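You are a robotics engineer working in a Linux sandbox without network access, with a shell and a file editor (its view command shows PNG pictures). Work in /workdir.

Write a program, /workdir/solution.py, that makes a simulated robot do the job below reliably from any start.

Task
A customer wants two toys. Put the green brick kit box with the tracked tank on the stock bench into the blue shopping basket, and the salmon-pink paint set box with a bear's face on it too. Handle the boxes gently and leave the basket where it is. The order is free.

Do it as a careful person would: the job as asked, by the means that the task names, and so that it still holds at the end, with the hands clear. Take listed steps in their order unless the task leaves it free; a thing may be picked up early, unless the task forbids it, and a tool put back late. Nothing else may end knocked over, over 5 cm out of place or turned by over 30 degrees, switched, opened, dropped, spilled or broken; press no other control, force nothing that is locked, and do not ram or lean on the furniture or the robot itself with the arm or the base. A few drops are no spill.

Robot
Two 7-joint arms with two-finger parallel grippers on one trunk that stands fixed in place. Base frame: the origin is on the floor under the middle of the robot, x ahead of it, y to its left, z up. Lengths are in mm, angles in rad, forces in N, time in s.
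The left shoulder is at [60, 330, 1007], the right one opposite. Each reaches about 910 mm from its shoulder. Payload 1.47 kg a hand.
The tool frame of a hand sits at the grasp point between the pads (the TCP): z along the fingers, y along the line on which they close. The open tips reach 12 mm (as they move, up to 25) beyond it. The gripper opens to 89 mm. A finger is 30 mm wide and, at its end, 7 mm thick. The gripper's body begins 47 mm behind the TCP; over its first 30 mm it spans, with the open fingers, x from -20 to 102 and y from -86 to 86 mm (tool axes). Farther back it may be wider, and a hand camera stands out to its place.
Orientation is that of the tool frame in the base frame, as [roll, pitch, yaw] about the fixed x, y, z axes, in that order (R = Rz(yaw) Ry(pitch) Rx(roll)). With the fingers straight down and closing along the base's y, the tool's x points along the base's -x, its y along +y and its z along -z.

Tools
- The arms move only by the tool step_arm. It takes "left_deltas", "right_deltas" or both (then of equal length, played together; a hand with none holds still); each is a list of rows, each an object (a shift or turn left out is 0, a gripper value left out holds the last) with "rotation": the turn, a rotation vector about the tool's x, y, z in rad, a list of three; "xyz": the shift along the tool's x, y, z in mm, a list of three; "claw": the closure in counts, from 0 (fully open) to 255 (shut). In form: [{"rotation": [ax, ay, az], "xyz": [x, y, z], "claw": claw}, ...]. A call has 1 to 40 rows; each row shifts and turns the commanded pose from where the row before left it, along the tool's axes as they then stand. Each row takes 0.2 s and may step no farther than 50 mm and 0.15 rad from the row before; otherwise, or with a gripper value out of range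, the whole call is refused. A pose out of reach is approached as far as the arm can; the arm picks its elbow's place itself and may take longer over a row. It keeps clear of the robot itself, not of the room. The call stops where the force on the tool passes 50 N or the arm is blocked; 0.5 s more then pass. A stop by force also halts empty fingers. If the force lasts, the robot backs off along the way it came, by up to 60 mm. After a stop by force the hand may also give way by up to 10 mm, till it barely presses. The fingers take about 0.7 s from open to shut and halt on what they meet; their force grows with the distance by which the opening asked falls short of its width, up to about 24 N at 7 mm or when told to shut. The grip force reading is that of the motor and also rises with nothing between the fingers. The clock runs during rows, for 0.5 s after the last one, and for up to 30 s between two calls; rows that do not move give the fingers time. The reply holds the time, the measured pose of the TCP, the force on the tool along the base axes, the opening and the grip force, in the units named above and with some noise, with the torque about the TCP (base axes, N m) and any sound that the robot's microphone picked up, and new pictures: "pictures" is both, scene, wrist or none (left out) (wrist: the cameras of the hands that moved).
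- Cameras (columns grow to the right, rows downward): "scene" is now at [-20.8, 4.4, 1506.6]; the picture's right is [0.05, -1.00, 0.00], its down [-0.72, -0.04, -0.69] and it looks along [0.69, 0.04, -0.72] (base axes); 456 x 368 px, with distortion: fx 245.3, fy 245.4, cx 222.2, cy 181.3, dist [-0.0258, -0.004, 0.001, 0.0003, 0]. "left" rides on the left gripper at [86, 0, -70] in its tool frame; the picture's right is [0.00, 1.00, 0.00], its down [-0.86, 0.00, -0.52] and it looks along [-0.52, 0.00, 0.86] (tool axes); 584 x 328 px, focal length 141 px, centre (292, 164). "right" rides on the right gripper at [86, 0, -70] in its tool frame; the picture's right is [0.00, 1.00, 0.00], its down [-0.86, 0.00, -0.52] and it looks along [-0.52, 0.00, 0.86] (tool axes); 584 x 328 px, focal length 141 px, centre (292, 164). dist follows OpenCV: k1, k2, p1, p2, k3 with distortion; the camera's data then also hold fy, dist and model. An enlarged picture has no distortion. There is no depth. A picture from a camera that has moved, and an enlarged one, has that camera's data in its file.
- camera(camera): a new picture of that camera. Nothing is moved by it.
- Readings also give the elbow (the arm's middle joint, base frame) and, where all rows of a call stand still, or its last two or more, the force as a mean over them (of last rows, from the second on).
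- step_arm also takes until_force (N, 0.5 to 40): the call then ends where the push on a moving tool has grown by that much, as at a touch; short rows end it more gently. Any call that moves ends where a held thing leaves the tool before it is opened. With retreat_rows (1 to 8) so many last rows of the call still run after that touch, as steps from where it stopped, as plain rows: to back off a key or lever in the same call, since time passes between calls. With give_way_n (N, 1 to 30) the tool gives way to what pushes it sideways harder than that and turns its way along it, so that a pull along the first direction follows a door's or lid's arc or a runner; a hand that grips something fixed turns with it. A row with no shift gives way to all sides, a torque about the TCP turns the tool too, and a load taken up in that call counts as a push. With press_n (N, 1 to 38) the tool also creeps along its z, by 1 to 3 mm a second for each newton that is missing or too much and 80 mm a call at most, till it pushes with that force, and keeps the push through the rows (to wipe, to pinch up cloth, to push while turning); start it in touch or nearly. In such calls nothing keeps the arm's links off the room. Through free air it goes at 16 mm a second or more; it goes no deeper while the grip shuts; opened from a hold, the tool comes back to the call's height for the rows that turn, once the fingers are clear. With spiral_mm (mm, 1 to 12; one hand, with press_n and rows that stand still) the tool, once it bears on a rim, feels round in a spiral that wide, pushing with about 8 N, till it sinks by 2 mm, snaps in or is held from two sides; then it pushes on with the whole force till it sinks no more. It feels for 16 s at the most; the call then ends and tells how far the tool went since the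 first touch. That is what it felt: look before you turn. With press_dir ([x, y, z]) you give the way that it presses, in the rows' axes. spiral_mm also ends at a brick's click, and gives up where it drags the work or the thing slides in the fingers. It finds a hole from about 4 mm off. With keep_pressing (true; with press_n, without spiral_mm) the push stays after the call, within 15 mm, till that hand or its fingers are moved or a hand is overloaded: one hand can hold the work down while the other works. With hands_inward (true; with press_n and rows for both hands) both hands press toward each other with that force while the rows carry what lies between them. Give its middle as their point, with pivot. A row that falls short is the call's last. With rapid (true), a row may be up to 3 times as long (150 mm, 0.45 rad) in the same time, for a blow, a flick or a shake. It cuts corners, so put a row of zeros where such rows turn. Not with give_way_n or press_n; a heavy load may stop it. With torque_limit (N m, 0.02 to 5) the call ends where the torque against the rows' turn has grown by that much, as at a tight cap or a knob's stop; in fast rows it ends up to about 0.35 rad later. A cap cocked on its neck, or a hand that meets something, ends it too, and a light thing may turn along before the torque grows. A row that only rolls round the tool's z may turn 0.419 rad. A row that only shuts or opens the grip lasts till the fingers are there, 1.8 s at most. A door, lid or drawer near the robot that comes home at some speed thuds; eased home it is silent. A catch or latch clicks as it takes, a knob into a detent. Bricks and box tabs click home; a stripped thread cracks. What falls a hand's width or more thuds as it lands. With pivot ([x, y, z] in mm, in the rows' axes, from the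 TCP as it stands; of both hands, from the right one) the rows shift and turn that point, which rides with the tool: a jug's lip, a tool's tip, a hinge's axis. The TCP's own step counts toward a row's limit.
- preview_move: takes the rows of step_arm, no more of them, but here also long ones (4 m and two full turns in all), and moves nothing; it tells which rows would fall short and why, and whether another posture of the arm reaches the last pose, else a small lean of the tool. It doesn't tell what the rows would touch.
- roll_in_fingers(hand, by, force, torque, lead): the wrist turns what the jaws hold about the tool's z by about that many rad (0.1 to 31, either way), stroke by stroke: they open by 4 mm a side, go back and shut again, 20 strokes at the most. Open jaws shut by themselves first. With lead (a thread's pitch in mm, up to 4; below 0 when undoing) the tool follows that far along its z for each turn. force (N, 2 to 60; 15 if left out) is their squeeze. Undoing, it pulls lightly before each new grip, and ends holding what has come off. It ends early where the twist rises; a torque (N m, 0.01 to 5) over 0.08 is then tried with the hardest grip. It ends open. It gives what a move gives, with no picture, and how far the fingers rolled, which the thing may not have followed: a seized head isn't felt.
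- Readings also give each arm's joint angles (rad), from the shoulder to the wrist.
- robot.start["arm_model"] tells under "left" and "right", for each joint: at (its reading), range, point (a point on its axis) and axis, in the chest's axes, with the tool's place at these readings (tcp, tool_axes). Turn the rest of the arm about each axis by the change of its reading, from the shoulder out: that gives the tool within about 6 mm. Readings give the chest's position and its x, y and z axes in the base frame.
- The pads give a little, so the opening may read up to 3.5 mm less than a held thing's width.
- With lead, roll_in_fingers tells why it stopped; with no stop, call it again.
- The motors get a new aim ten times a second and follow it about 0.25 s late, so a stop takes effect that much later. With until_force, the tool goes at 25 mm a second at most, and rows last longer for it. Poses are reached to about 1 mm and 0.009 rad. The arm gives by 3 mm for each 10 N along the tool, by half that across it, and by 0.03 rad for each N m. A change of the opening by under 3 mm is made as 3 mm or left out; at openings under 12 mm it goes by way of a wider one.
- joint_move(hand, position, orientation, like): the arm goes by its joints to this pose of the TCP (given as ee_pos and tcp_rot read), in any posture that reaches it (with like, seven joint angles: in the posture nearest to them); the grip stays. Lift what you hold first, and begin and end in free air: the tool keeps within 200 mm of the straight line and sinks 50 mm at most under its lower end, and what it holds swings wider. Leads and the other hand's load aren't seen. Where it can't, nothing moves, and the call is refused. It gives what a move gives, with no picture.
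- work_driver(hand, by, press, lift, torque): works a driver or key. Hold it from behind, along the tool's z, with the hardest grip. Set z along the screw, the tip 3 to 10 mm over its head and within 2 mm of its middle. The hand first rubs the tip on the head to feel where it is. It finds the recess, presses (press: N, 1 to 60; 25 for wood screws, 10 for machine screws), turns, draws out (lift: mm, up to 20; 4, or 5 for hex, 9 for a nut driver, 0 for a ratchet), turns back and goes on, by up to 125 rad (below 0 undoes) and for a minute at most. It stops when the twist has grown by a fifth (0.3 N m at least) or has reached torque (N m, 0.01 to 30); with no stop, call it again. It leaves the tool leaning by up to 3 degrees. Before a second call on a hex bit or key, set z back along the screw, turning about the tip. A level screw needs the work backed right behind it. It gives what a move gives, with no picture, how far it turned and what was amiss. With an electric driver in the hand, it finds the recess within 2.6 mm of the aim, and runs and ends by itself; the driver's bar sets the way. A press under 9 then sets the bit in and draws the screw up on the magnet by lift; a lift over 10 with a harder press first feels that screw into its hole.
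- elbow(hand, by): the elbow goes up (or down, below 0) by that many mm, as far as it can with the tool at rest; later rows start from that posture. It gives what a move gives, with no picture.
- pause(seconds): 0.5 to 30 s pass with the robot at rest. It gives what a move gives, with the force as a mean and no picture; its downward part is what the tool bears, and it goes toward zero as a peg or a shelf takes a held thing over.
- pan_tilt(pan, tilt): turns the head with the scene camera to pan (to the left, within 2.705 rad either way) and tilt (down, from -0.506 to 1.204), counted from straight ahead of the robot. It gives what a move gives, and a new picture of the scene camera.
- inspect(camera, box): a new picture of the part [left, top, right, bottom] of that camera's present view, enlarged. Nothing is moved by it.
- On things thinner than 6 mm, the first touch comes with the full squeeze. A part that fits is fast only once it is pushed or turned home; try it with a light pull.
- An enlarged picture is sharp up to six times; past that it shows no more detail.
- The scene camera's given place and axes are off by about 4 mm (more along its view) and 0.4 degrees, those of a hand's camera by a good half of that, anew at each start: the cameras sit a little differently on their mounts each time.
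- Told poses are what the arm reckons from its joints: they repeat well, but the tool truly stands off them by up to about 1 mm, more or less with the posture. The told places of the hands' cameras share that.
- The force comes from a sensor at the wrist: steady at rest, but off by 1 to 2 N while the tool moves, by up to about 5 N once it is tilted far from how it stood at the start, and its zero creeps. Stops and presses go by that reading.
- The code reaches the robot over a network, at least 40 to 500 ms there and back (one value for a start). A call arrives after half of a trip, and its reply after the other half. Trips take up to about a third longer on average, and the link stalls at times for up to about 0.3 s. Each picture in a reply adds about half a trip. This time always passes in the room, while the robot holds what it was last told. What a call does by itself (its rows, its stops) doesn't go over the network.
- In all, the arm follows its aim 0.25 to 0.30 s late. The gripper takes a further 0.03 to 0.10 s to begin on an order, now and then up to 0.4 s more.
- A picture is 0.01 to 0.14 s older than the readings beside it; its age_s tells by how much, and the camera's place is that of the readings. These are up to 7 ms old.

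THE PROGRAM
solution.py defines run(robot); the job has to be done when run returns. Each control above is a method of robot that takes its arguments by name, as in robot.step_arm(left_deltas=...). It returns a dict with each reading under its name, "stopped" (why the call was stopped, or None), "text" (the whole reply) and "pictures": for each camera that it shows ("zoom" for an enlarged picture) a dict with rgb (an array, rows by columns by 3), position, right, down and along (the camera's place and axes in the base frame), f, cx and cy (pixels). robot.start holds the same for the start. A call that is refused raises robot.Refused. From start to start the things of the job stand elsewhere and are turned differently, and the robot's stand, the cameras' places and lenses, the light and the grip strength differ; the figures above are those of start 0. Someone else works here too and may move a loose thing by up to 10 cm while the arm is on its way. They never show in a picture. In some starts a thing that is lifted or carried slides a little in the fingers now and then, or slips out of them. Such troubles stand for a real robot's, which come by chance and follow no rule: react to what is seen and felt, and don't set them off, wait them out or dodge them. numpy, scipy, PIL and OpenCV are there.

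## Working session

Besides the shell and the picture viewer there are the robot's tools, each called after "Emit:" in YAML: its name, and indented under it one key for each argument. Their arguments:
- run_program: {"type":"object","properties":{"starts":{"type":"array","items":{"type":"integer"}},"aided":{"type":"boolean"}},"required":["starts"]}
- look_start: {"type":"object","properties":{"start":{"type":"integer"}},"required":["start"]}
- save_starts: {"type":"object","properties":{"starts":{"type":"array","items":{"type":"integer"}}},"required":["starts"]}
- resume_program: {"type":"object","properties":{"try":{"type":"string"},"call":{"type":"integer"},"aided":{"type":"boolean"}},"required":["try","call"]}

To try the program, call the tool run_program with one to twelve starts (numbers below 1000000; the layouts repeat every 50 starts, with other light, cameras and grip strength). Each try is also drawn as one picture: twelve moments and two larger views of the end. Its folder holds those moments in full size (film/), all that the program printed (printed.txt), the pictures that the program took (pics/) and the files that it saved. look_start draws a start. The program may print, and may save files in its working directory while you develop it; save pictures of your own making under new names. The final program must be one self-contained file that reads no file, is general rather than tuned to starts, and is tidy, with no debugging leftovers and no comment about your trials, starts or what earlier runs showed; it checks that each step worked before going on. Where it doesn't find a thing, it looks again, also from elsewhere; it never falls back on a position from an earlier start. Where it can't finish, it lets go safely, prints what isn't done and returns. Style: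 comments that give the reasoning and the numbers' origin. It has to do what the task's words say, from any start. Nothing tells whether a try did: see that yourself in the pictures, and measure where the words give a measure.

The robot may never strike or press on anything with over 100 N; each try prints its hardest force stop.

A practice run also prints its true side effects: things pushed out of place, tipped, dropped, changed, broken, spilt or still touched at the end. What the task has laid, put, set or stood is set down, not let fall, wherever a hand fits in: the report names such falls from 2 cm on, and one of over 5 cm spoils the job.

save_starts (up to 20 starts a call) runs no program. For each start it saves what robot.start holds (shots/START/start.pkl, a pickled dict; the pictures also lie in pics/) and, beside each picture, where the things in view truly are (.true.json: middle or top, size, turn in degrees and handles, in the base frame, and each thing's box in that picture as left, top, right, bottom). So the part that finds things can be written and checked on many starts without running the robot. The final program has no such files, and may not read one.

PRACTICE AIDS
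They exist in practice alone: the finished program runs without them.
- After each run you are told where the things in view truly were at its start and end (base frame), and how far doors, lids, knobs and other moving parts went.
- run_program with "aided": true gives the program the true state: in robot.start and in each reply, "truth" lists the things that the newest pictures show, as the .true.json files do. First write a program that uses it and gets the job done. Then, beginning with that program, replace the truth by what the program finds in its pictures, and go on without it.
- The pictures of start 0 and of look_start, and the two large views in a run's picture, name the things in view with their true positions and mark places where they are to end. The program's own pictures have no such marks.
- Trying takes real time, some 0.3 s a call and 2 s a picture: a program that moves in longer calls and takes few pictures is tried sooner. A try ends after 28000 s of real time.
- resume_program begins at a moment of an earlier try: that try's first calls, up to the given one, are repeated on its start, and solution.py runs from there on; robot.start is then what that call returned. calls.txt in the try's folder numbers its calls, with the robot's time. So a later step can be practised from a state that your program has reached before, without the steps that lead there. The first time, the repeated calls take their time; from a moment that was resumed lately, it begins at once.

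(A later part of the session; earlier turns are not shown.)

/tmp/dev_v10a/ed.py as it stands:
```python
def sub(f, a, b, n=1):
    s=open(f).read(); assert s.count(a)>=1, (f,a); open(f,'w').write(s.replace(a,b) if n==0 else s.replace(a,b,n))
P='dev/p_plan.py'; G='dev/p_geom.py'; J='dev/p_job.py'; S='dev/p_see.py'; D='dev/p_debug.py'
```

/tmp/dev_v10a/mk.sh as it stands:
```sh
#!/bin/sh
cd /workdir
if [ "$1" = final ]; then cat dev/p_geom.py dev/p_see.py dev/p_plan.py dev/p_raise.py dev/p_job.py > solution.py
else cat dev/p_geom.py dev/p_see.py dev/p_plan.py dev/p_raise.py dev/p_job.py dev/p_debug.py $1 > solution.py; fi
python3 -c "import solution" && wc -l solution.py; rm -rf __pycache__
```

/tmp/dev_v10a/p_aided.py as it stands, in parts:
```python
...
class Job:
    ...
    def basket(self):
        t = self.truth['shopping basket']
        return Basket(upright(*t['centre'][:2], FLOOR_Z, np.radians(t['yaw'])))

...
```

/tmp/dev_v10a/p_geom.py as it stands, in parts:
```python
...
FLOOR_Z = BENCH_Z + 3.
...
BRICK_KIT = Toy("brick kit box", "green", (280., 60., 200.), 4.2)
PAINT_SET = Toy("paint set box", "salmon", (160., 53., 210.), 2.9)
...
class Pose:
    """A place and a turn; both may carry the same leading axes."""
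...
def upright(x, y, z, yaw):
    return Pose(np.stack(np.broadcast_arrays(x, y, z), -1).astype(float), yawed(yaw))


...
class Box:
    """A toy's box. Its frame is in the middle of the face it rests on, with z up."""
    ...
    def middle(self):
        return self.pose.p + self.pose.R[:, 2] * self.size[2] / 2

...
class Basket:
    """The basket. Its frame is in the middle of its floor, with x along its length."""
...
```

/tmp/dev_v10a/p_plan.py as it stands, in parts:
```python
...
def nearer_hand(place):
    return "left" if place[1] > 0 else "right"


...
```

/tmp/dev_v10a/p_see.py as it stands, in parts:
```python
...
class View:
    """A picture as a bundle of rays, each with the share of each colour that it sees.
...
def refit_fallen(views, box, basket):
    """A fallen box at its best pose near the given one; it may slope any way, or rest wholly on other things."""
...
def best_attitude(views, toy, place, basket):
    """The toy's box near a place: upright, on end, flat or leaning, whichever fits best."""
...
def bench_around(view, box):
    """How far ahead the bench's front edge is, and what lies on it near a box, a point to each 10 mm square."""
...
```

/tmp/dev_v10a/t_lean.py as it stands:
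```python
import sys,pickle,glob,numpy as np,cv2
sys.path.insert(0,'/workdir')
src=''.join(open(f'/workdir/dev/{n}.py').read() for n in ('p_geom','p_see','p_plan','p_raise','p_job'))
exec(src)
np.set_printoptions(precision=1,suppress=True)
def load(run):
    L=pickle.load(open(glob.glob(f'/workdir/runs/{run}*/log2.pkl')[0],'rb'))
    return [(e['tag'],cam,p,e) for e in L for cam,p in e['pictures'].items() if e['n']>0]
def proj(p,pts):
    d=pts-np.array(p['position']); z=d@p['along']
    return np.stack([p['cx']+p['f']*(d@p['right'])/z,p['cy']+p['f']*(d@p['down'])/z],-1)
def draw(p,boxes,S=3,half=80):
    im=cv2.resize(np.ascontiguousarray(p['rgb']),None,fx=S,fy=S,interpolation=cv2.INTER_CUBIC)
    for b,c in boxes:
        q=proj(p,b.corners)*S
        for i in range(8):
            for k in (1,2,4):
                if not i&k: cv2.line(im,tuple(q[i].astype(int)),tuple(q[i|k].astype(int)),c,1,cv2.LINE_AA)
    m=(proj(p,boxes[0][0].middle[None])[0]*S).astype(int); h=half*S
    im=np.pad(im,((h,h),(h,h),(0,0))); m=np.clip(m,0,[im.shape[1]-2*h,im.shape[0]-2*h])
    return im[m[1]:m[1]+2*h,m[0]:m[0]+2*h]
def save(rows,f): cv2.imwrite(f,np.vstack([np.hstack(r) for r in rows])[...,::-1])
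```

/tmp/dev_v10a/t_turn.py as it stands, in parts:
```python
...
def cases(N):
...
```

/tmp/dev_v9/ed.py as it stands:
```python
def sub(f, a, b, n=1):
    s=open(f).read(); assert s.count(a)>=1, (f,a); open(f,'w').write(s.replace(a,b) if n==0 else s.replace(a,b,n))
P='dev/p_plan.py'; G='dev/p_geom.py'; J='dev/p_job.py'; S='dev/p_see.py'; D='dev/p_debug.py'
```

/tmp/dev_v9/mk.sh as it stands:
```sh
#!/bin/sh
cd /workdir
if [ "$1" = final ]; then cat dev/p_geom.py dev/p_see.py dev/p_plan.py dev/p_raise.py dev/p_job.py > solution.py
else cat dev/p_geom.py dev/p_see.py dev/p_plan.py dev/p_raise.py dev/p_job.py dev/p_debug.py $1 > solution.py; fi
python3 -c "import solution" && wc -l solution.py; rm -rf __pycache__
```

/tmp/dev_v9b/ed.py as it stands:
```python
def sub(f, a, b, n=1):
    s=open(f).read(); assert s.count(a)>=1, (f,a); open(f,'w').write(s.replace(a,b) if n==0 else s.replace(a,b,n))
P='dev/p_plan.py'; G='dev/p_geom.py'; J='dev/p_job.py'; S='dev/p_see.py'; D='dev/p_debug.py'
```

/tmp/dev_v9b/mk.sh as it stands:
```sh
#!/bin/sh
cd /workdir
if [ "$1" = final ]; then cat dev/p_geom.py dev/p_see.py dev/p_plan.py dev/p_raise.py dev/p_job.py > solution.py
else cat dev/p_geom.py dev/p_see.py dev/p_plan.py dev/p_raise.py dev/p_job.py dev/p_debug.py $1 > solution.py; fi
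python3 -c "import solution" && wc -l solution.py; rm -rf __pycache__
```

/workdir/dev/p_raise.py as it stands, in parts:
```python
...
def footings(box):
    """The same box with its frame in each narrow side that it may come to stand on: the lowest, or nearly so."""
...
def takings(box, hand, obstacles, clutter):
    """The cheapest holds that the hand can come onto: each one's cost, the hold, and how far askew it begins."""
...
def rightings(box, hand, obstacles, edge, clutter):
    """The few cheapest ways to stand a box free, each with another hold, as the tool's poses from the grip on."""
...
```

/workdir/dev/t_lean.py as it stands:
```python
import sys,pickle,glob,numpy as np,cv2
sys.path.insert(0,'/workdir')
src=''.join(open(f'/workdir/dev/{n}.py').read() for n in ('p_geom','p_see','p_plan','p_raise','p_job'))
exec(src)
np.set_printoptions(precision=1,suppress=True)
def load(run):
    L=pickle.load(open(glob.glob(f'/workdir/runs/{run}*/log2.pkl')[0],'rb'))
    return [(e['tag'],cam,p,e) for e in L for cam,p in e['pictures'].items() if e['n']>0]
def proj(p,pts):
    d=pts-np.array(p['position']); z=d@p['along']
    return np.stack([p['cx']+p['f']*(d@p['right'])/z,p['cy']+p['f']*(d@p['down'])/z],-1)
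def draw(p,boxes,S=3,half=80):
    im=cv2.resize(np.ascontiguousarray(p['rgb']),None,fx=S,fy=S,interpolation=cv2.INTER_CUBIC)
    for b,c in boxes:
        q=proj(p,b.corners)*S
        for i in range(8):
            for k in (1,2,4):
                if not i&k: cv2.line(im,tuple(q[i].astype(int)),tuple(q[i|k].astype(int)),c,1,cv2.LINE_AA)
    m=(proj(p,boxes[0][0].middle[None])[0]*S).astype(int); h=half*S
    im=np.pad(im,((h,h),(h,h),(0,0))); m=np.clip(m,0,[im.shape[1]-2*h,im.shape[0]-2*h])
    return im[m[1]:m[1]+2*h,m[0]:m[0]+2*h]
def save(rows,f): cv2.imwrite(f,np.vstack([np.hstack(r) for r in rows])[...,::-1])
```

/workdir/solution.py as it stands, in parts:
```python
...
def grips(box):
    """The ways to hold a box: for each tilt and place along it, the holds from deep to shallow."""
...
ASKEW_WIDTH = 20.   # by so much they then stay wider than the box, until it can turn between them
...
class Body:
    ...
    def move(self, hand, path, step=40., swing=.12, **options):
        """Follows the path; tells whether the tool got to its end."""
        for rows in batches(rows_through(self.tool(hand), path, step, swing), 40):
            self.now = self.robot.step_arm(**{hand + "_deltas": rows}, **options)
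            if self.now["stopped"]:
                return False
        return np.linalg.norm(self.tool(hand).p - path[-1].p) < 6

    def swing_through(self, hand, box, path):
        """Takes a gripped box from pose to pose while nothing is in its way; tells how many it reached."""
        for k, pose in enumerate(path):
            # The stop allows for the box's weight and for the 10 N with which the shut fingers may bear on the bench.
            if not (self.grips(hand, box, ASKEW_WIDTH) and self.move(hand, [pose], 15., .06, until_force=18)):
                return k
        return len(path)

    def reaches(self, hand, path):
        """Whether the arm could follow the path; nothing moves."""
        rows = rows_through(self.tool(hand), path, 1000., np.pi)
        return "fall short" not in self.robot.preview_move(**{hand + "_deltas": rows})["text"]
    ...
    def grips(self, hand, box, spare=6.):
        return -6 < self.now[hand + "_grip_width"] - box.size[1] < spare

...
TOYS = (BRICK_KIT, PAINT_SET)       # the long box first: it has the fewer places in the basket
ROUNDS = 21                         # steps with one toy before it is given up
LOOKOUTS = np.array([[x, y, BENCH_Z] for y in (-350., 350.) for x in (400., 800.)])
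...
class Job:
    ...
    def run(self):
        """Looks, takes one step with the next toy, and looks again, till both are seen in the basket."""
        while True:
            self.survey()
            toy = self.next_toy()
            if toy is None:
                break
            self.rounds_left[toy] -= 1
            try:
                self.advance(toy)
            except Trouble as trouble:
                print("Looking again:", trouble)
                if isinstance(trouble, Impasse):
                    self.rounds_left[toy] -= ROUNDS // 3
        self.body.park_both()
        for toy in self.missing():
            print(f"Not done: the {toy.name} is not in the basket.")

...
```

```bash
cd /workdir; cat > dev/t_cache.py <<'E'
exec(open('/workdir/dev/t_lean.py').read())
import os
out=pickle.load(open('/tmp/cases.pkl','rb')) if os.path.exists('/tmp/cases.pkl') else {}
for d in sys.argv[1:]:
    L=pickle.load(open(d+'/log2.pkl','rb'))
    wood={n:View(p).wood for n,p in L[0]['pictures'].items()}
    seq=[(e['tag'],cam,p,e) for e in L[1:] for cam,p in e['pictures'].items()]
    for i,(tag,cam,p,e) in enumerate(seq):
        if not tag.startswith('look_from_side'): continue
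        name='brick kit box' if cam=='right' else 'craft kit box'
        t=e['truth'][name]; toy=BRICK_KIT if cam=='right' else PAINT_SET
        if t['centre'][2]<835: continue
        key=(os.path.basename(d),tuple(np.round(np.array(t['centre'])/6)))
        if key in out: continue
        k=e['truth']['shopping basket']; basket=Basket(upright(k['centre'][0],k['centre'][1],FLOOR_Z,np.radians(k['yaw'])))
        sv=[View(q,wood[c]) for _,c,q,_ in seq[i-4:i-1]]
        top=View(seq[i-1][2],wood[cam]); side=View(p,wood[cam])
        box=best_attitude(sv,toy,np.array(t['centre'],float),basket)
        box=refit_fallen([top,side],box,basket)
        edge,cl=bench_around(top,box)
        out[key]=dict(toy=toy is BRICK_KIT,size=box.size,p=box.pose.p,R=box.pose.R,basket=(basket.pose.p,basket.pose.R),edge=edge,clutter=cl,truth=t,top=seq[i-1][2],side=p,n=e['n'])
        print(key[0],e['n'],t['centre'],t['yaw'],t['tilt'],box.middle,flush=True)
pickle.dump(out,open('/tmp/cases.pkl','wb'))
E
export OMP_NUM_THREADS=1; time python3 dev/t_cache.py runs/072_* runs/073_* 2>&1 | cut -c1-120
```

```text
072_start1024 38 [485.0, -499.0, 861.0] 179.0 90 [ 484.9 -502.5  857.4]
072_start1024 61 [485.0, -509.0, 857.0] 174.0 90 [ 484.6 -509.9  854.3]
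072_start1029 38 [570.0, -424.0, 867.0] 15.0 75 [ 570.7 -421.6  866. ]
072_start1029 87 [565.0, -423.0, 864.0] 23.0 74 [ 565.2 -422.6  864.1]
072_start1033 38 [601.0, -447.0, 860.0] 154.0 79 [ 602.5 -445.3  858.6]
072_start1033 99 [626.0, -418.0, 860.0] 164.0 75 [ 625.  -416.8  858.4]
072_start1033 134 [636.0, -391.0, 858.0] 169.0 73 [ 634.6 -389.9  856.4]
072_start1033 167 [643.0, -339.0, 857.0] 172.0 74 [ 643.3 -337.3  855.2]
072_start1033 216 [538.0, -471.0, 870.0] -165.0 88 [ 541.2 -466.9  867.7]
072_start1038 38 [517.0, -515.0, 856.0] -173.0 74 [ 517.3 -513.8  857.9]
072_start1038 87 [512.0, -520.0, 854.0] -179.0 76 [ 511.2 -519.4  855.1]
072_start1038 110 [520.0, -504.0, 853.0] -179.0 76 [ 519.4 -504.   855.6]
072_start1038 133 [528.0, -484.0, 852.0] -179.0 77 [ 526.2 -487.1  856.4]
072_start1038 160 [529.0, -444.0, 851.0] -178.0 78 [ 528.8 -445.2  852.7]
072_start1038 183 [535.0, -401.0, 850.0] -177.0 80 [ 534.5 -404.7  852.8]
072_start1038 204 [542.0, -373.0, 849.0] 178.0 79 [ 541.8 -376.   851.7]
072_start1038 225 [550.0, -330.0, 849.0] 177.0 80 [ 550.5 -329.8  849.2]
072_start1040 38 [497.0, -435.0, 867.0] 6.0 68 [ 503.9 -434.7  866.9]
072_start1040 87 [543.0, -425.0, 864.0] 12.0 71 [ 548.9 -423.   862.3]
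073_start1024 38 [483.0, -509.0, 857.0] 179.0 90 [ 482.  -512.3  852.8]
073_start1033 38 [600.0, -449.0, 860.0] 154.0 79 [ 601.  -445.3  858.7]
073_start1033 207 [687.0, -441.0, 858.0] -166.0 102 [ 685.2 -441.3  855.4]
073_start1038 38 [516.0, -493.0, 856.0] -171.0 75 [ 513.4 -491.3  856.7]
073_start1038 105 [567.0, -486.0, 850.0] -160.0 90 [ 579.7 -502.7  851. ]
073_start1044 38 [652.0, -415.0, 861.0] 13.0 76 [ 652.  -414.9  858.7]
073_start1044 83 [647.0, -379.0, 858.0] 15.0 73 [ 644.6 -374.4  856. ]
073_start1044 113 [650.0, -333.0, 858.0] 7.0 73 [ 651.1 -327.3  855.4]
073_start1044 137 [673.0, -281.0, 856.0] 6.0 74 [ 668.8 -285.   860.4]
073_start1044 210 [545.0, -269.0, 926.0] -51.0 28 [ 544.4 -264.8  925.4]
073_start1044 271 [568.0, -356.0, 865.0] 40.0 68 [ 575.  -360.5  861.9]
real	5m54.598s
user	5m45.777s
sys	0m1.442s
```

```bash
cd /workdir; cat > dev/t_cases.py <<'E'
exec(open('/workdir/dev/t_lean.py').read())
import time
C=pickle.load(open('/tmp/cases.pkl','rb'))
def case(c):
    toy=BRICK_KIT if c['toy'] else PAINT_SET
    return Box(toy,c['size'],Pose(c['p'],c['R'])),[Basket(Pose(*c['basket']),True)],c['edge'],c['clutter']
if __name__=='__main__':
  for k,c in C.items():
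    if len(sys.argv)>1 and not any(a in k[0] for a in sys.argv[1:]): continue
    box,obs,edge,cl=case(c); hand=nearer_hand(box.middle); s=''
    t0=time.time()
    for f in footings(box):
        T=takings(f,hand,obs,cl); r=rightings(f,hand,obs,edge,cl)
        s+=f' | h{f.size[2]:.0f} y{np.degrees(f.pose.yaw):.0f} T{len(T)}:{T[0][0] if T else 0:.0f} R{len(r)}'+(f' {r[0].p[0].round()}>{r[0].p[-1].round()}' if r else '')
        if r: break
    print(k[0][-4:],c['n'],box.middle.round(),s,'%.0fs'%(time.time()-t0),flush=True)
E
export OMP_NUM_THREADS=1; python3 dev/t_cases.py 1024 | sed -E 's/ +/ /g; s/\.( |\])/\1/g'
```

```text
1024 38 [ 485 -502 857] | h280 y-91 T6:6 R6 [ 603 -586 869]>[ 582 -237 1002] 3s
1024 61 [ 485 -510 854] | h280 y83 T0:0 R0 | h200 y-7 T0:0 R0 | h200 y173 T0:0 R0 | h280 y-97 T0:0 R0 7s
1024 38 [ 482 -512 853] | h200 y-2 T0:0 R0 | h280 y88 T0:0 R0 | h280 y-92 T0:0 R0 | h200 y178 T0:0 R0 6s
```

```bash
cd /workdir; python3 - <<'E'
import sys; sys.path.insert(0,'dev')
from ed import *
sub(J,'''        """Takes a gripped box from pose to pose while nothing is in its way; tells how many it reached."""
        for k, pose in enumerate(path):
            # The stop allows for the box's weight and for the 10 N with which the shut fingers may bear on the bench.
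            if not (self.grips(hand, box, ASKEW_WIDTH) and self.move(hand, [pose], 15., .06, until_force=18)):
                return k
        return len(path)
''','''        """Takes a gripped box from pose to pose while nothing is in its way; tells how many it reached."""
        for k, pose in enumerate(path):
            if not self.grips(hand, box, ASKEW_WIDTH):
                return k
            # The stop allows for the box's weight, and for the 12 N with which shut fingers may press it down.
            self.move(hand, [pose], step=15., swing=.06, until_force=20)
            if self.now["stopped"]:
                return k
        return len(path)
''')
sub(J,'''ROUNDS = 21                         # steps with one toy before it is given up''','''ROUNDS = 30                         # steps with one toy before it is given up; an impasse counts as six''')
sub(J,'''                    self.rounds_left[toy] -= ROUNDS // 3''','''                    self.rounds_left[toy] -= 5''')
E
dev/mk.sh final; awk 'length>120{print FILENAME": "FNR}' solution.py; python3 -m pyflakes solution.py 2>&1 | head; python3 - <<'E'
import re,ast
s=open('/workdir/solution.py').read(); t=ast.parse(s)
names=set()
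for n in ast.walk(t):
    if isinstance(n,(ast.FunctionDef,ast.ClassDef)): names.add(n.name)
for n in t.body:
    if isinstance(n,ast.Assign):
        for x in ast.walk(n.targets[0]):
            if isinstance(x,ast.Name): names.add(x.id)
print([n for n in names if len(re.findall(r'\b'+n+r'\b',s))<2])
E
```

```text
1584 solution.py
python3.13: No module named pyflakes
['__len__', '__matmul__', '__getitem__']
```

Emit:
run_program:
  starts: [1046,1047,1048,1049,1050,1051,1052,1053,1054,1055,1056,1057]

```text
start 1046: the program ran to its end; ended at 254 s after 62 calls; force stops 0; side effects: none; picture: runs/074_start1046/film.png
truly, at the start (base frame, mm): brick kit box middle [511.0, -235.0, 900.0], turned -14.0 degrees; shopping basket middle [561.0, 3.0, 908.0], turned 2.0 degrees; craft kit box middle [907.0, 277.0, 905.0], turned -50.0 degrees; left basket handle middle [395.0, -2.0, 1021.0], turned to -0.0 degrees (shut 0.0, open 97.0); right basket handle middle [727.0, 7.0, 1021.0], turned to -0.0 degrees (shut 0.0, open 97.0)
truly, at the end (base frame, mm): brick kit box middle [555.0, -48.0, 903.0], turned 1.0 degrees; shopping basket middle [561.0, 3.0, 908.0], turned 2.0 degrees; craft kit box middle [613.0, 42.0, 908.0], turned 2.0 degrees
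truly, parts that move: left basket handle turns from 0 (shut) to 97 (open) degrees: -0 at the start, -0 to -0 on the way, -0 at the end; right basket handle turns from 0 (shut) to 97 (open) degrees: -0 at the start, -0 to -0 on the way, -0 at the end; top bench drawer unit drawer slides from 0 (shut) to 475 (open) mm: 0 at the start, 0 to 0 on the way, 0 at the end

start 1047: the program ran to its end; ended at 346 s after 82 calls; force stops 0; side effects: none; picture: runs/074_start1047/film.png
truly, at the start (base frame, mm): brick kit box middle [523.0, -349.0, 900.0], turned 172.0 degrees; shopping basket middle [751.0, 16.0, 908.0], turned 165.0 degrees; craft kit box middle [569.0, 354.0, 905.0], turned -53.0 degrees; right basket handle middle [591.0, 58.0, 1021.0], turned to -0.0 degrees (shut 0.0, open 97.0)
truly, at the end (base frame, mm): brick kit box middle [734.0, -19.0, 903.0], turned 173.0 degrees; shopping basket middle [751.0, 16.0, 908.0], turned 165.0 degrees; craft kit box middle [705.0, 80.0, 908.0], turned -14.0 degrees
truly, parts that move: right basket handle turns from 0 (shut) to 97 (open) degrees: -0 at the start, -0 to -0 on the way, -0 at the end; left basket handle turns from 0 (shut) to 97 (open) degrees: -0 at the start, -0 to -0 on the way, -0 at the end; top bench drawer unit drawer slides from 0 (shut) to 475 (open) mm: 0 at the start, 0 to 0 on the way, 0 at the end
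Looking again: the brick kit box didn't come up

start 1048: the program ran to its end; ended at 255 s after 60 calls; force stops 0; side effects: none; picture: runs/074_start1048/film.png
truly, at the start (base frame, mm): brick kit box middle [624.0, -342.0, 900.0], turned -167.0 degrees; shopping basket middle [631.0, -111.0, 908.0], turned 0.0 degrees; craft kit box middle [615.0, 243.0, 905.0], turned 170.0 degrees; left basket handle middle [465.0, -110.0, 1021.0], turned to -0.0 degrees (shut 0.0, open 97.0)
truly, at the end (base frame, mm): brick kit box middle [636.0, -149.0, 903.0], turned 179.0 degrees; shopping basket middle [631.0, -111.0, 908.0], turned 0.0 degrees; craft kit box middle [572.0, -60.0, 908.0], turned -180.0 degrees
truly, parts that move: left basket handle turns from 0 (shut) to 97 (open) degrees: -0 at the start, -0 to -0 on the way, -0 at the end; right basket handle turns from 0 (shut) to 97 (open) degrees: -0 at the start, -0 to -0 on the way, -0 at the end; top bench drawer unit drawer slides from 0 (shut) to 475 (open) mm: 0 at the start, 0 to 0 on the way, 0 at the end

start 1049: the program ran to its end; ended at 410 s after 108 calls; force stops 0; side effects: none; picture: runs/074_start1049/film.png
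truly, at the start (base frame, mm): brick kit box middle [564.0, -402.0, 900.0], turned 5.0 degrees; shopping basket middle [505.0, -25.0, 908.0], turned 178.0 degrees; craft kit box middle [544.0, 290.0, 905.0], turned 109.0 degrees; right basket handle middle [339.0, -18.0, 1021.0], turned to -0.0 degrees (shut 0.0, open 97.0); left basket handle middle [671.0, -32.0, 1021.0], turned to -0.0 degrees (shut 0.0, open 97.0)
truly, at the end (base frame, mm): brick kit box middle [500.0, -62.0, 903.0], turned -11.0 degrees; shopping basket middle [505.0, -25.0, 908.0], turned 177.0 degrees; craft kit box middle [550.0, 22.0, 908.0], turned 178.0 degrees
truly, parts that move: right basket handle turns from 0 (shut) to 97 (open) degrees: -0 at the start, -0 to -0 on the way, -0 at the end; left basket handle turns from 0 (shut) to 97 (open) degrees: -0 at the start, -0 to -0 on the way, -0 at the end; top bench drawer unit drawer slides from 0 (shut) to 475 (open) mm: 0 at the start, 0 to 0 on the way, 0 at the end
Looking again: the brick kit box didn't come up
Looking again: the paint set box didn't come up

start 1050: the program ran to its end; ended at 245 s after 60 calls; force stops 0; side effects: none; picture: runs/074_start1050/film.png
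truly, at the start (base frame, mm): brick kit box middle [568.0, -272.0, 900.0], turned -178.0 degrees; shopping basket middle [819.0, -45.0, 908.0], turned 179.0 degrees; craft kit box middle [695.0, 316.0, 905.0], turned 19.0 degrees; right basket handle middle [653.0, -42.0, 1021.0], turned to -0.0 degrees (shut 0.0, open 97.0)
truly, at the end (base frame, mm): brick kit box middle [824.0, -84.0, 903.0], turned -173.0 degrees; shopping basket middle [819.0, -45.0, 908.0], turned 179.0 degrees; craft kit box middle [765.0, 4.0, 908.0], turned -2.0 degrees
truly, parts that move: right basket handle turns from 0 (shut) to 97 (open) degrees: -0 at the start, -0 to -0 on the way, -0 at the end; left basket handle turns from 0 (shut) to 97 (open) degrees: -0 at the start, -0 to -0 on the way, -0 at the end; top bench drawer unit drawer slides from 0 (shut) to 475 (open) mm: 0 at the start, 0 to 0 on the way, 0 at the end

start 1051: the program ran to its end; ended at 245 s after 60 calls; force stops 0; side effects: none; picture: runs/074_start1051/film.png
truly, at the start (base frame, mm): brick kit box middle [843.0, -351.0, 900.0], turned 164.0 degrees; shopping basket middle [526.0, -27.0, 908.0], turned 178.0 degrees; craft kit box middle [464.0, 338.0, 905.0], turned -14.0 degrees; right basket handle middle [360.0, -20.0, 1021.0], turned to -0.0 degrees (shut 0.0, open 97.0); sticky hand toy middle [455.0, -520.0, 814.0], turned -90.0 degrees; left basket handle middle [692.0, -34.0, 1021.0], turned to -0.0 degrees (shut 0.0, open 97.0)
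truly, at the end (base frame, mm): brick kit box middle [529.0, -61.0, 903.0], turned 178.0 degrees; shopping basket middle [526.0, -27.0, 908.0], turned 178.0 degrees; craft kit box middle [470.0, 28.0, 908.0], turned -2.0 degrees
truly, parts that move: right basket handle turns from 0 (shut) to 97 (open) degrees: -0 at the start, -0 to -0 on the way, -0 at the end; left basket handle turns from 0 (shut) to 97 (open) degrees: -0 at the start, -0 to -0 on the way, -0 at the end; top bench drawer unit drawer slides from 0 (shut) to 475 (open) mm: 0 at the start, 0 to 0 on the way, 0 at the end

start 1052: the program ran to its end; ended at 251 s after 59 calls; force stops 0; side effects: none; picture: runs/074_start1052/film.png
truly, at the start (base frame, mm): brick kit box middle [729.0, -336.0, 900.0], turned -150.0 degrees; shopping basket middle [650.0, -50.0, 908.0], turned 0.0 degrees; craft kit box middle [629.0, 210.0, 905.0], turned 104.0 degrees; left basket handle middle [484.0, -50.0, 1021.0], turned to -0.0 degrees (shut 0.0, open 97.0)
truly, at the end (base frame, mm): brick kit box middle [657.0, -88.0, 903.0], turned -173.0 degrees; shopping basket middle [650.0, -50.0, 908.0], turned 0.0 degrees; craft kit box middle [565.0, 18.0, 908.0], turned 179.0 degrees
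truly, parts that move: left basket handle turns from 0 (shut) to 97 (open) degrees: -0 at the start, -0 to -0 on the way, -0 at the end; right basket handle turns from 0 (shut) to 97 (open) degrees: -0 at the start, -0 to -0 on the way, -0 at the end; top bench drawer unit drawer slides from 0 (shut) to 475 (open) mm: 0 at the start, 0 to 0 on the way, 0 at the end
Looking again: the paint set box slipped out

start 1053: the program ran to its end; ended at 264 s after 62 calls; force stops 0; side effects: none; picture: runs/074_start1053/film.png
truly, at the start (base frame, mm): brick kit box middle [482.0, -221.0, 900.0], turned 180.0 degrees; shopping basket middle [739.0, 139.0, 908.0], turned 77.0 degrees; craft kit box middle [473.0, 292.0, 905.0], turned 81.0 degrees
truly, at the end (base frame, mm): brick kit box middle [755.0, 127.0, 903.0], turned -118.0 degrees; shopping basket middle [739.0, 139.0, 908.0], turned 77.0 degrees; craft kit box middle [713.0, 219.0, 908.0], turned 62.0 degrees
truly, parts that move: left basket handle turns from 0 (shut) to 97 (open) degrees: -0 at the start, -0 to -0 on the way, -0 at the end; right basket handle turns from 0 (shut) to 97 (open) degrees: -0 at the start, -0 to -0 on the way, -0 at the end; top bench drawer unit drawer slides from 0 (shut) to 475 (open) mm: 0 at the start, 0 to 0 on the way, 0 at the end

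start 1054: the program ran to its end; ended at 469 s after 116 calls; force stops 0; side effects: none; picture: runs/074_start1054/film.png
truly, at the start (base frame, mm): brick kit box middle [685.0, -273.0, 900.0], turned 158.0 degrees; shopping basket middle [799.0, 26.0, 908.0], turned 5.0 degrees; craft kit box middle [698.0, 399.0, 905.0], turned -14.0 degrees; left basket handle middle [634.0, 10.0, 1021.0], turned to -0.0 degrees (shut 0.0, open 97.0); sticky hand toy middle [505.0, -470.0, 814.0], turned -90.0 degrees
truly, at the end (base frame, mm): brick kit box middle [799.0, -13.0, 903.0], turned -176.0 degrees; shopping basket middle [799.0, 22.0, 908.0], turned 4.0 degrees; craft kit box middle [735.0, 70.0, 908.0], turned -176.0 degrees
truly, parts that move: left basket handle turns from 0 (shut) to 97 (open) degrees: -0 at the start, -0 to -0 on the way, -0 at the end; right basket handle turns from 0 (shut) to 97 (open) degrees: -0 at the start, -0 to -0 on the way, -0 at the end; top bench drawer unit drawer slides from 0 (shut) to 475 (open) mm: 0 at the start, 0 to 0 on the way, 0 at the end; second bench drawer unit drawer slides from 0 (shut) to 475 (open) mm: 0 at the start, 0 to 0 on the way, 0 at the end
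Looking again: the paint set box slipped out

start 1055: the program ran to its end; ended at 267 s after 60 calls; force stops 0; side effects: none; picture: runs/074_start1055/film.png
truly, at the start (base frame, mm): brick kit box middle [375.0, -364.0, 900.0], turned -174.0 degrees; shopping basket middle [570.0, -4.0, 908.0], turned -6.0 degrees; craft kit box middle [668.0, 330.0, 905.0], turned 19.0 degrees; left basket handle middle [405.0, 13.0, 1021.0], turned to -0.0 degrees (shut 0.0, open 97.0); right basket handle middle [735.0, -21.0, 1021.0], turned to -0.0 degrees (shut 0.0, open 97.0)
truly, at the end (base frame, mm): brick kit box middle [562.0, -41.0, 903.0], turned -179.0 degrees; shopping basket middle [570.0, -4.0, 908.0], turned -6.0 degrees; craft kit box middle [520.0, 49.0, 908.0], turned -6.0 degrees
truly, parts that move: left basket handle turns from 0 (shut) to 97 (open) degrees: -0 at the start, -0 to -0 on the way, -0 at the end; right basket handle turns from 0 (shut) to 97 (open) degrees: -0 at the start, -0 to -0 on the way, -0 at the end; top bench drawer unit drawer slides from 0 (shut) to 475 (open) mm: 0 at the start, 0 to 0 on the way, 0 at the end

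start 1056: the program ran to its end; ended at 893 s after 188 calls; force stops 0; side effects: none; picture: runs/074_start1056/film.png
truly, at the start (base frame, mm): brick kit box middle [575.0, -329.0, 900.0], turned 3.0 degrees; shopping basket middle [717.0, -45.0, 908.0], turned 178.0 degrees; craft kit box middle [596.0, 220.0, 905.0], turned -115.0 degrees; right basket handle middle [551.0, -40.0, 1021.0], turned to -0.0 degrees (shut 0.0, open 97.0)
truly, at the end (base frame, mm): brick kit box middle [603.0, -398.0, 845.0], turned -9.0 degrees; shopping basket middle [717.0, -45.0, 908.0], turned 178.0 degrees; craft kit box middle [663.0, 24.0, 908.0], turned 178.0 degrees
truly, parts that move: right basket handle turns from 0 (shut) to 97 (open) degrees: -0 at the start, -0 to -0 on the way, -0 at the end; left basket handle turns from 0 (shut) to 97 (open) degrees: -0 at the start, -0 to -0 on the way, -0 at the end; top bench drawer unit drawer slides from 0 (shut) to 475 (open) mm: 0 at the start, 0 to 0 on the way, 0 at the end; second bench drawer unit drawer slides from 0 (shut) to 475 (open) mm: 0 at the start, 0 to 0 on the way, 0 at the end
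Looking again: the brick kit box slipped out
Looking again: the brick kit box leans where the fingers don't get round it
Looking again: the fallen box didn't come up
Looking again: the brick kit box leans where the fingers don't get round it
Looking again: the brick kit box leans where the fingers don't get round it
Looking again: the brick kit box leans where the fingers don't get round it
Looking again: the brick kit box leans where the fingers don't get round it
Looking again: the paint set box slipped out
Not done: the brick kit box is not in the basket.

start 1057: the program ran to its end; ended at 323 s after 80 calls; force stops 0; side effects: none; picture: runs/074_start1057/film.png
truly, at the start (base frame, mm): brick kit box middle [478.0, -302.0, 900.0], turned -141.0 degrees; shopping basket middle [878.0, 14.0, 908.0], turned 88.0 degrees; craft kit box middle [458.0, 249.0, 905.0], turned 170.0 degrees
truly, at the end (base frame, mm): brick kit box middle [886.0, -17.0, 903.0], turned -123.0 degrees; shopping basket middle [878.0, 14.0, 908.0], turned 88.0 degrees; craft kit box middle [861.0, 135.0, 908.0], turned -167.0 degrees
truly, parts that move: left basket handle turns from 0 (shut) to 97 (open) degrees: -0 at the start, -0 to -0 on the way, -0 at the end; right basket handle turns from 0 (shut) to 97 (open) degrees: -0 at the start, -0 to -0 on the way, -0 at the end; top bench drawer unit drawer slides from 0 (shut) to 475 (open) mm: 0 at the start, 0 to 0 on the way, 0 at the end
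Looking again: the brick kit box slipped out
```

```bash
cd /workdir; for d in runs/074_*; do echo "$d: $(grep -h 'Looking\|Not done\|Trace' $d/printed.txt | sed 's/Looking again: //' | tr '\n' ';' | cut -c1-300)"; done; cat dev/setdowns.py
```

```text
runs/074_start1046: 
runs/074_start1047: the brick kit box didn't come up;
runs/074_start1048: 
runs/074_start1049: the brick kit box didn't come up;the paint set box didn't come up;
runs/074_start1050: 
runs/074_start1051: 
runs/074_start1052: the paint set box slipped out;
runs/074_start1053: 
runs/074_start1054: the paint set box slipped out;
runs/074_start1055: 
runs/074_start1056: the brick kit box slipped out;the brick kit box leans where the fingers don't get round it;the fallen box didn't come up;the brick kit box leans where the fingers don't get round it;the brick kit box leans where the fingers don't get round it;the brick kit box leans where the fingers don't get round
runs/074_start1057: the brick kit box slipped out;
"""Counts, from calls.txt, the set-downs in the basket: two cameras in a row (the basket check), then a slow descent."""
import sys,glob,re
for pat in sys.argv[1:]:
  for d in sorted(glob.glob(f'runs/{pat}*'),key=lambda s:int(s.split('start')[1])):
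    c=[l.split() for l in open(d+'/calls.txt')]
    t=[float(x[1]) for x in c]; n=[x[3] for x in c]
    out=[]
    for i in range(len(c)-4):
        if n[i:i+3]==['camera']*3:
            j=i+3; seq=[]
            while j<len(c) and n[j]=='step_arm': seq.append(round(t[j]-t[j-1],1)); j+=1
            out.append(seq)
    print(d,len(out),out, '|', '; '.join(l.strip().replace('Looking again: the ','') for l in open(d+'/printed.txt'))[:150])
```

View /workdir/runs/074_start1056/film.png

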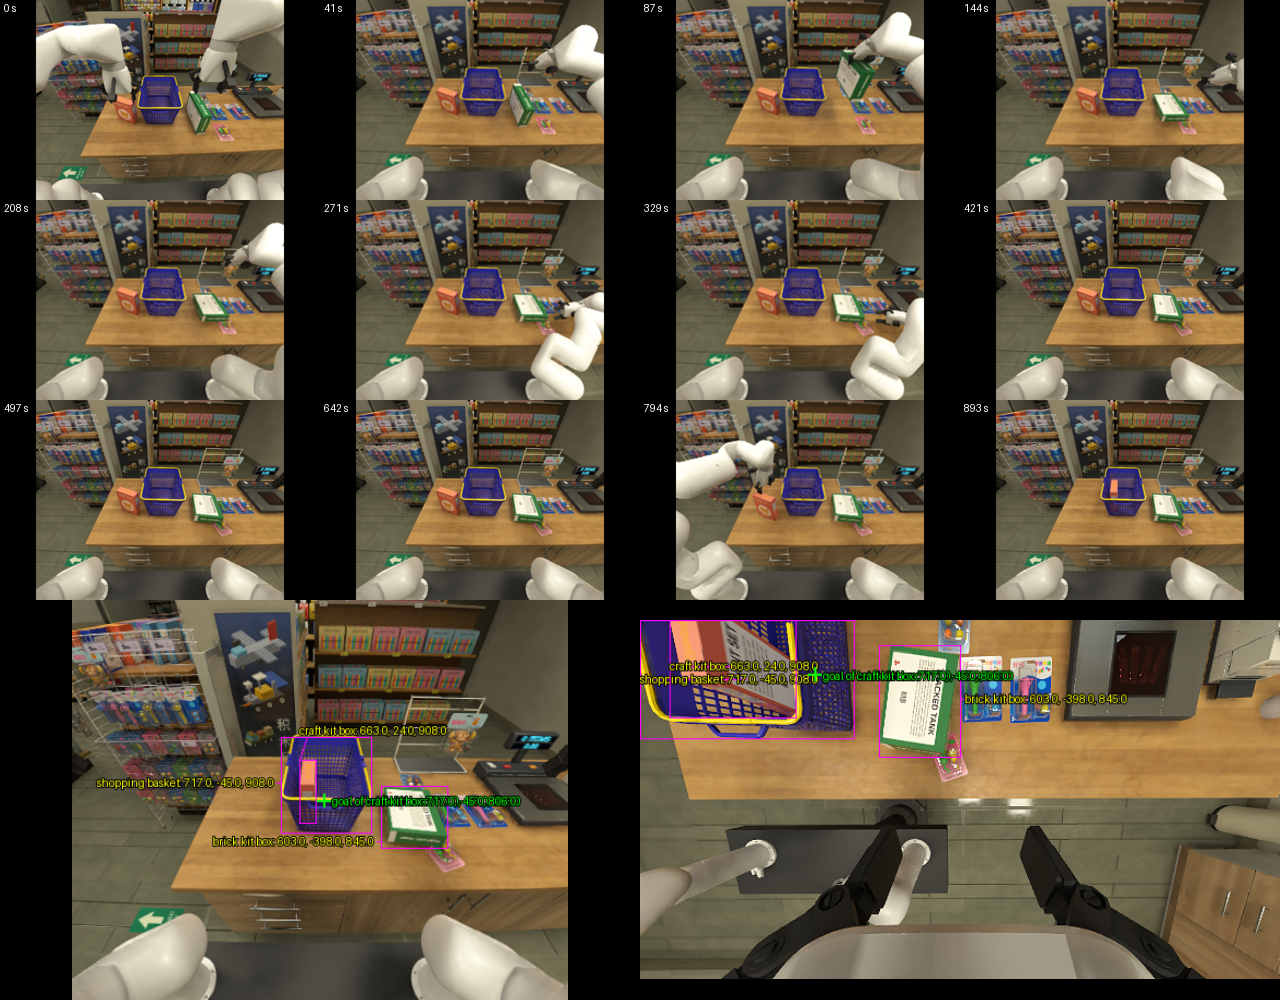

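```bash
cd /workdir; ls runs/074_start1056/pics | grep png | tr '\n' ' '; uptime; ps aux --sort=-%cpu | head -4 | cut -c1-150
```

```text
000_left.png 000_right.png 000_scene.png 004_scene.png 007_right.png 010_right.png 013_right.png 018_right.png 020_right.png 024_right.png 027_scene.png 031_right.png 034_right.png 037_right.png 041_right.png 046_scene.png 048_right.png 051_right.png 054_right.png 058_right.png 100_scene.png 102_right.png 105_right.png 107_right.png 111_right.png 116_scene.png 118_right.png 121_right.png 123_right.png 127_right.png 132_scene.png 134_right.png 136_right.png 139_right.png 142_right.png 147_scene.png 149_right.png 151_right.png 154_right.png 157_right.png 162_scene.png 164_left.png 166_left.png 169_left.png 173_left.png 175_left.png 181_scene.png 183_left.png 185_left.png 188_left.png 190_left.png 194_left.png 196_left.png 199_left.png 202_left.png 203_scene.png 204_left.png 212_scene.png 214_left.png  20:12:47 up 17:38,  0 users,  load average: 0.23, 0.80, 2.72
USER       PID %CPU %MEM    VSZ   RSS TTY      STAT START   TIME COMMAND
agent    16636 33.3  0.1   7112  4188 ?        R    20:12   0:00 ps aux --sort=-%cpu
root         1  0.4  0.4  70004 16944 ?        S<Ll 02:33   4:51 /process_api --firecracker-init --addr 0.0.0.0:2024 --max-ws-buffer-size 32768 --bloc
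```

```bash
cd /workdir; cat dev/x_drag.py | cut -c1-200; grep -l "$(sed -n 2p dev/x_drag.py | cut -c1-50)" runs/*/solution.py; cat dev/x_fric.py | cut -c1-200 | head -12;  grep -l "$(sed -n 2p dev/x_fric.py | cut -c1-50)" runs/*/solution.py
```

```text
def _run(robot):
    body = Body(robot); hand = 'left'
    def where():
        r = robot.camera(camera='scene')
    tool = Pose(np.array([542., 303., 900.]), pointing(0., 0.))
    body.fingers(hand, 0.)
    body.travel(hand, tool.shifted(150 * UP)); body.look(hand)
    body.move(hand, [tool])
    body.move(hand, [tool.shifted(-50 * UP)], until_force=5)
    for press in (8, 16, 28):
        body.now = robot.step_arm(left_deltas=[{}] * 3, press_n=press)
        for k in range(2):
            body.move(hand, [body.tool(hand).shifted([-15, 0, 0])], step=3., press_n=press)
        where()
    body.move(hand, [body.tool(hand).shifted(100 * UP)])
    body.look(hand)
runs/010_start8/solution.py
runs/011_start8/solution.py
runs/012_start100/solution.py
runs/012_start101/solution.py
runs/012_start102/solution.py
runs/012_start103/solution.py
runs/012_start104/solution.py
runs/012_start105/solution.py
runs/012_start106/solution.py
runs/012_start108/solution.py
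runs/012_start110/solution.py
runs/012_start112/solution.py
runs/012_start113/solution.py
runs/012_start114/solution.py
runs/013_start100/solution.py
runs/013_start103/solution.py
runs/013_start106/solution.py
runs/013_start108/solution.py
runs/013_start110/solution.py
runs/013_start112/solution.py
runs/013_start115/solution.py
runs/013_start116/solution.py
runs/013_start117/solution.py
runs/013_start118/solution.py
runs/014_start112/solution.py
runs/019_start112/solution.py
runs/035_start257/solution.py
runs/036_start257/solution.py
runs/037_start257/solution.py
runs/038_start101/solution.py
runs/039_start113/solution.py
runs/046_start70/solution.py
runs/046_start71/solution.py
runs/046_start83/solution.py
runs/046_start89/solution.py
runs/048_start401/solution.py
runs/048_start407/solution.py
runs/048_start443/solution.py
runs/048_start445/solution.py
runs/049_start402/solution.py
runs/049_start403/solution.py
runs/049_start406/solution.py
runs/049_start407/solution.py
runs/049_start412/solution.py
runs/049_start443/solution.py
runs/050_start445/solution.py
runs/050_start456/solution.py
runs/050_start462/solution.py
runs/051_start405/solution.py
runs/051_start408/solution.py
runs/052_start453/solution.py
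runs/052_start459/solution.py
runs/052_start468/solution.py
runs/052_start469/solution.py
runs/052_start480/solution.py
runs/052_start481/solution.py
runs/060_start1039/solution.py
runs/061_start1008/solution.py
runs/062_start1025/solution.py
runs/063_start257/solution.py
runs/064_start1039/solution.py
runs/065_start1008/solution.py
runs/066_start1025/solution.py
runs/067_start1039/solution.py
runs/068_start1008/solution.py
runs/069_start1025/solution.py
runs/070_start1022/solution.py
runs/070_start1024/solution.py
runs/070_start1028/solution.py
runs/070_start1041/solution.py
runs/071_start1022/solution.py
runs/071_start1024/solution.py
runs/071_start1029/solution.py
runs/071_start1030/solution.py
runs/071_start1031/solution.py
runs/071_start1033/solution.py
runs/071_start1038/solution.py
runs/071_start1040/solution.py
runs/071_start1041/solution.py
runs/071_start1044/solution.py
runs/072_start1022/solution.py
runs/072_start1024/solution.py
runs/072_start1029/solution.py
runs/072_start1033/solution.py
runs/072_start1038/solution.py
runs/072_start1040/solution.py
runs/073_start1024/solution.py
runs/073_start1033/solution.py
runs/073_start1038/solution.py
runs/073_start1044/solution.py

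def _run(robot):
    job = Job(robot); body = job.body
    job.survey()
    toy = PAINT_SET
    body.park('right')
    box = job.boxes[toy]; hand = 'left'
    flip = np.pi * (abs(wrap(box.pose.yaw)) > np.pi / 2)
    pose = box.pose @ upright(0., 0., 0., flip)
    grip = pose @ Pose(np.array([0, 0, 210 - 3.]), pointing(0., 0.))
    body.travel(hand, backed_off(grip, 110.))
    body.move(hand, [grip], until_force=4)
runs/010_start8/solution.py
runs/011_start8/solution.py
runs/012_start100/solution.py
runs/012_start101/solution.py
runs/012_start102/solution.py
runs/012_start103/solution.py
runs/012_start104/solution.py
runs/012_start105/solution.py
runs/012_start106/solution.py
runs/012_start108/solution.py
runs/012_start110/solution.py
runs/012_start112/solution.py
runs/012_start113/solution.py
runs/012_start114/solution.py
runs/013_start100/solution.py
runs/013_start103/solution.py
runs/013_start106/solution.py
runs/013_start108/solution.py
runs/013_start110/solution.py
runs/013_start112/solution.py
runs/013_start115/solution.py
runs/013_start116/solution.py
runs/013_start117/solution.py
runs/013_start118/solution.py
runs/014_start112/solution.py
runs/019_start112/solution.py
runs/035_start257/solution.py
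runs/036_start257/solution.py
runs/037_start257/solution.py
runs/038_start101/solution.py
runs/039_start113/solution.py
runs/046_start70/solution.py
runs/046_start71/solution.py
runs/046_start83/solution.py
runs/046_start89/solution.py
runs/048_start401/solution.py
runs/048_start407/solution.py
runs/048_start443/solution.py
runs/048_start445/solution.py
runs/049_start402/solution.py
runs/049_start403/solution.py
runs/049_start406/solution.py
runs/049_start407/solution.py
runs/049_start412/solution.py
runs/049_start443/solution.py
runs/050_start445/solution.py
runs/050_start456/solution.py
runs/050_start462/solution.py
runs/051_start405/solution.py
runs/051_start408/solution.py
runs/052_start453/solution.py
runs/052_start459/solution.py
runs/052_start468/solution.py
runs/052_start469/solution.py
runs/052_start480/solution.py
runs/052_start481/solution.py
runs/060_start1039/solution.py
runs/061_start1008/solution.py
runs/062_start1025/solution.py
runs/063_start257/solution.py
runs/064_start1039/solution.py
runs/065_start1008/solution.py
runs/066_start1025/solution.py
runs/067_start1039/solution.py
runs/068_start1008/solution.py
runs/069_start1025/solution.py
runs/070_start1022/solution.py
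runs/070_start1024/solution.py
runs/070_start1028/solution.py
runs/070_start1041/solution.py
runs/071_start1022/solution.py
runs/071_start1024/solution.py
runs/071_start1029/solution.py
runs/071_start1030/solution.py
runs/071_start1031/solution.py
runs/071_start1033/solution.py
runs/071_start1038/solution.py
runs/071_start1040/solution.py
runs/071_start1041/solution.py
runs/071_start1044/solution.py
runs/072_start1022/solution.py
runs/072_start1024/solution.py
runs/072_start1029/solution.py
runs/072_start1033/solution.py
runs/072_start1038/solution.py
runs/072_start1040/solution.py
runs/073_start1024/solution.py
runs/073_start1033/solution.py
runs/073_start1038/solution.py
runs/073_start1044/solution.py
```

```bash
cd /workdir; python3 - <<'E'
import cv2,numpy as np
d='runs/074_start1056/pics/'
def crop(f,b,s):
    im=cv2.imread(d+f)[b[1]:b[3],b[0]:b[2]]; return cv2.resize(im,None,fx=s,fy=s,interpolation=cv2.INTER_CUBIC)
a=np.vstack([np.hstack([crop('037_right.png',(190,20,420,220),2.6),crop('041_right.png',(170,10,400,210),2.6)]),np.hstack([crop('107_right.png',(190,20,420,220),2.6),crop('111_right.png',(170,10,400,210),2.6)])])
cv2.imwrite('/tmp/a.png',a)
E
```

```text
(no output)
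```

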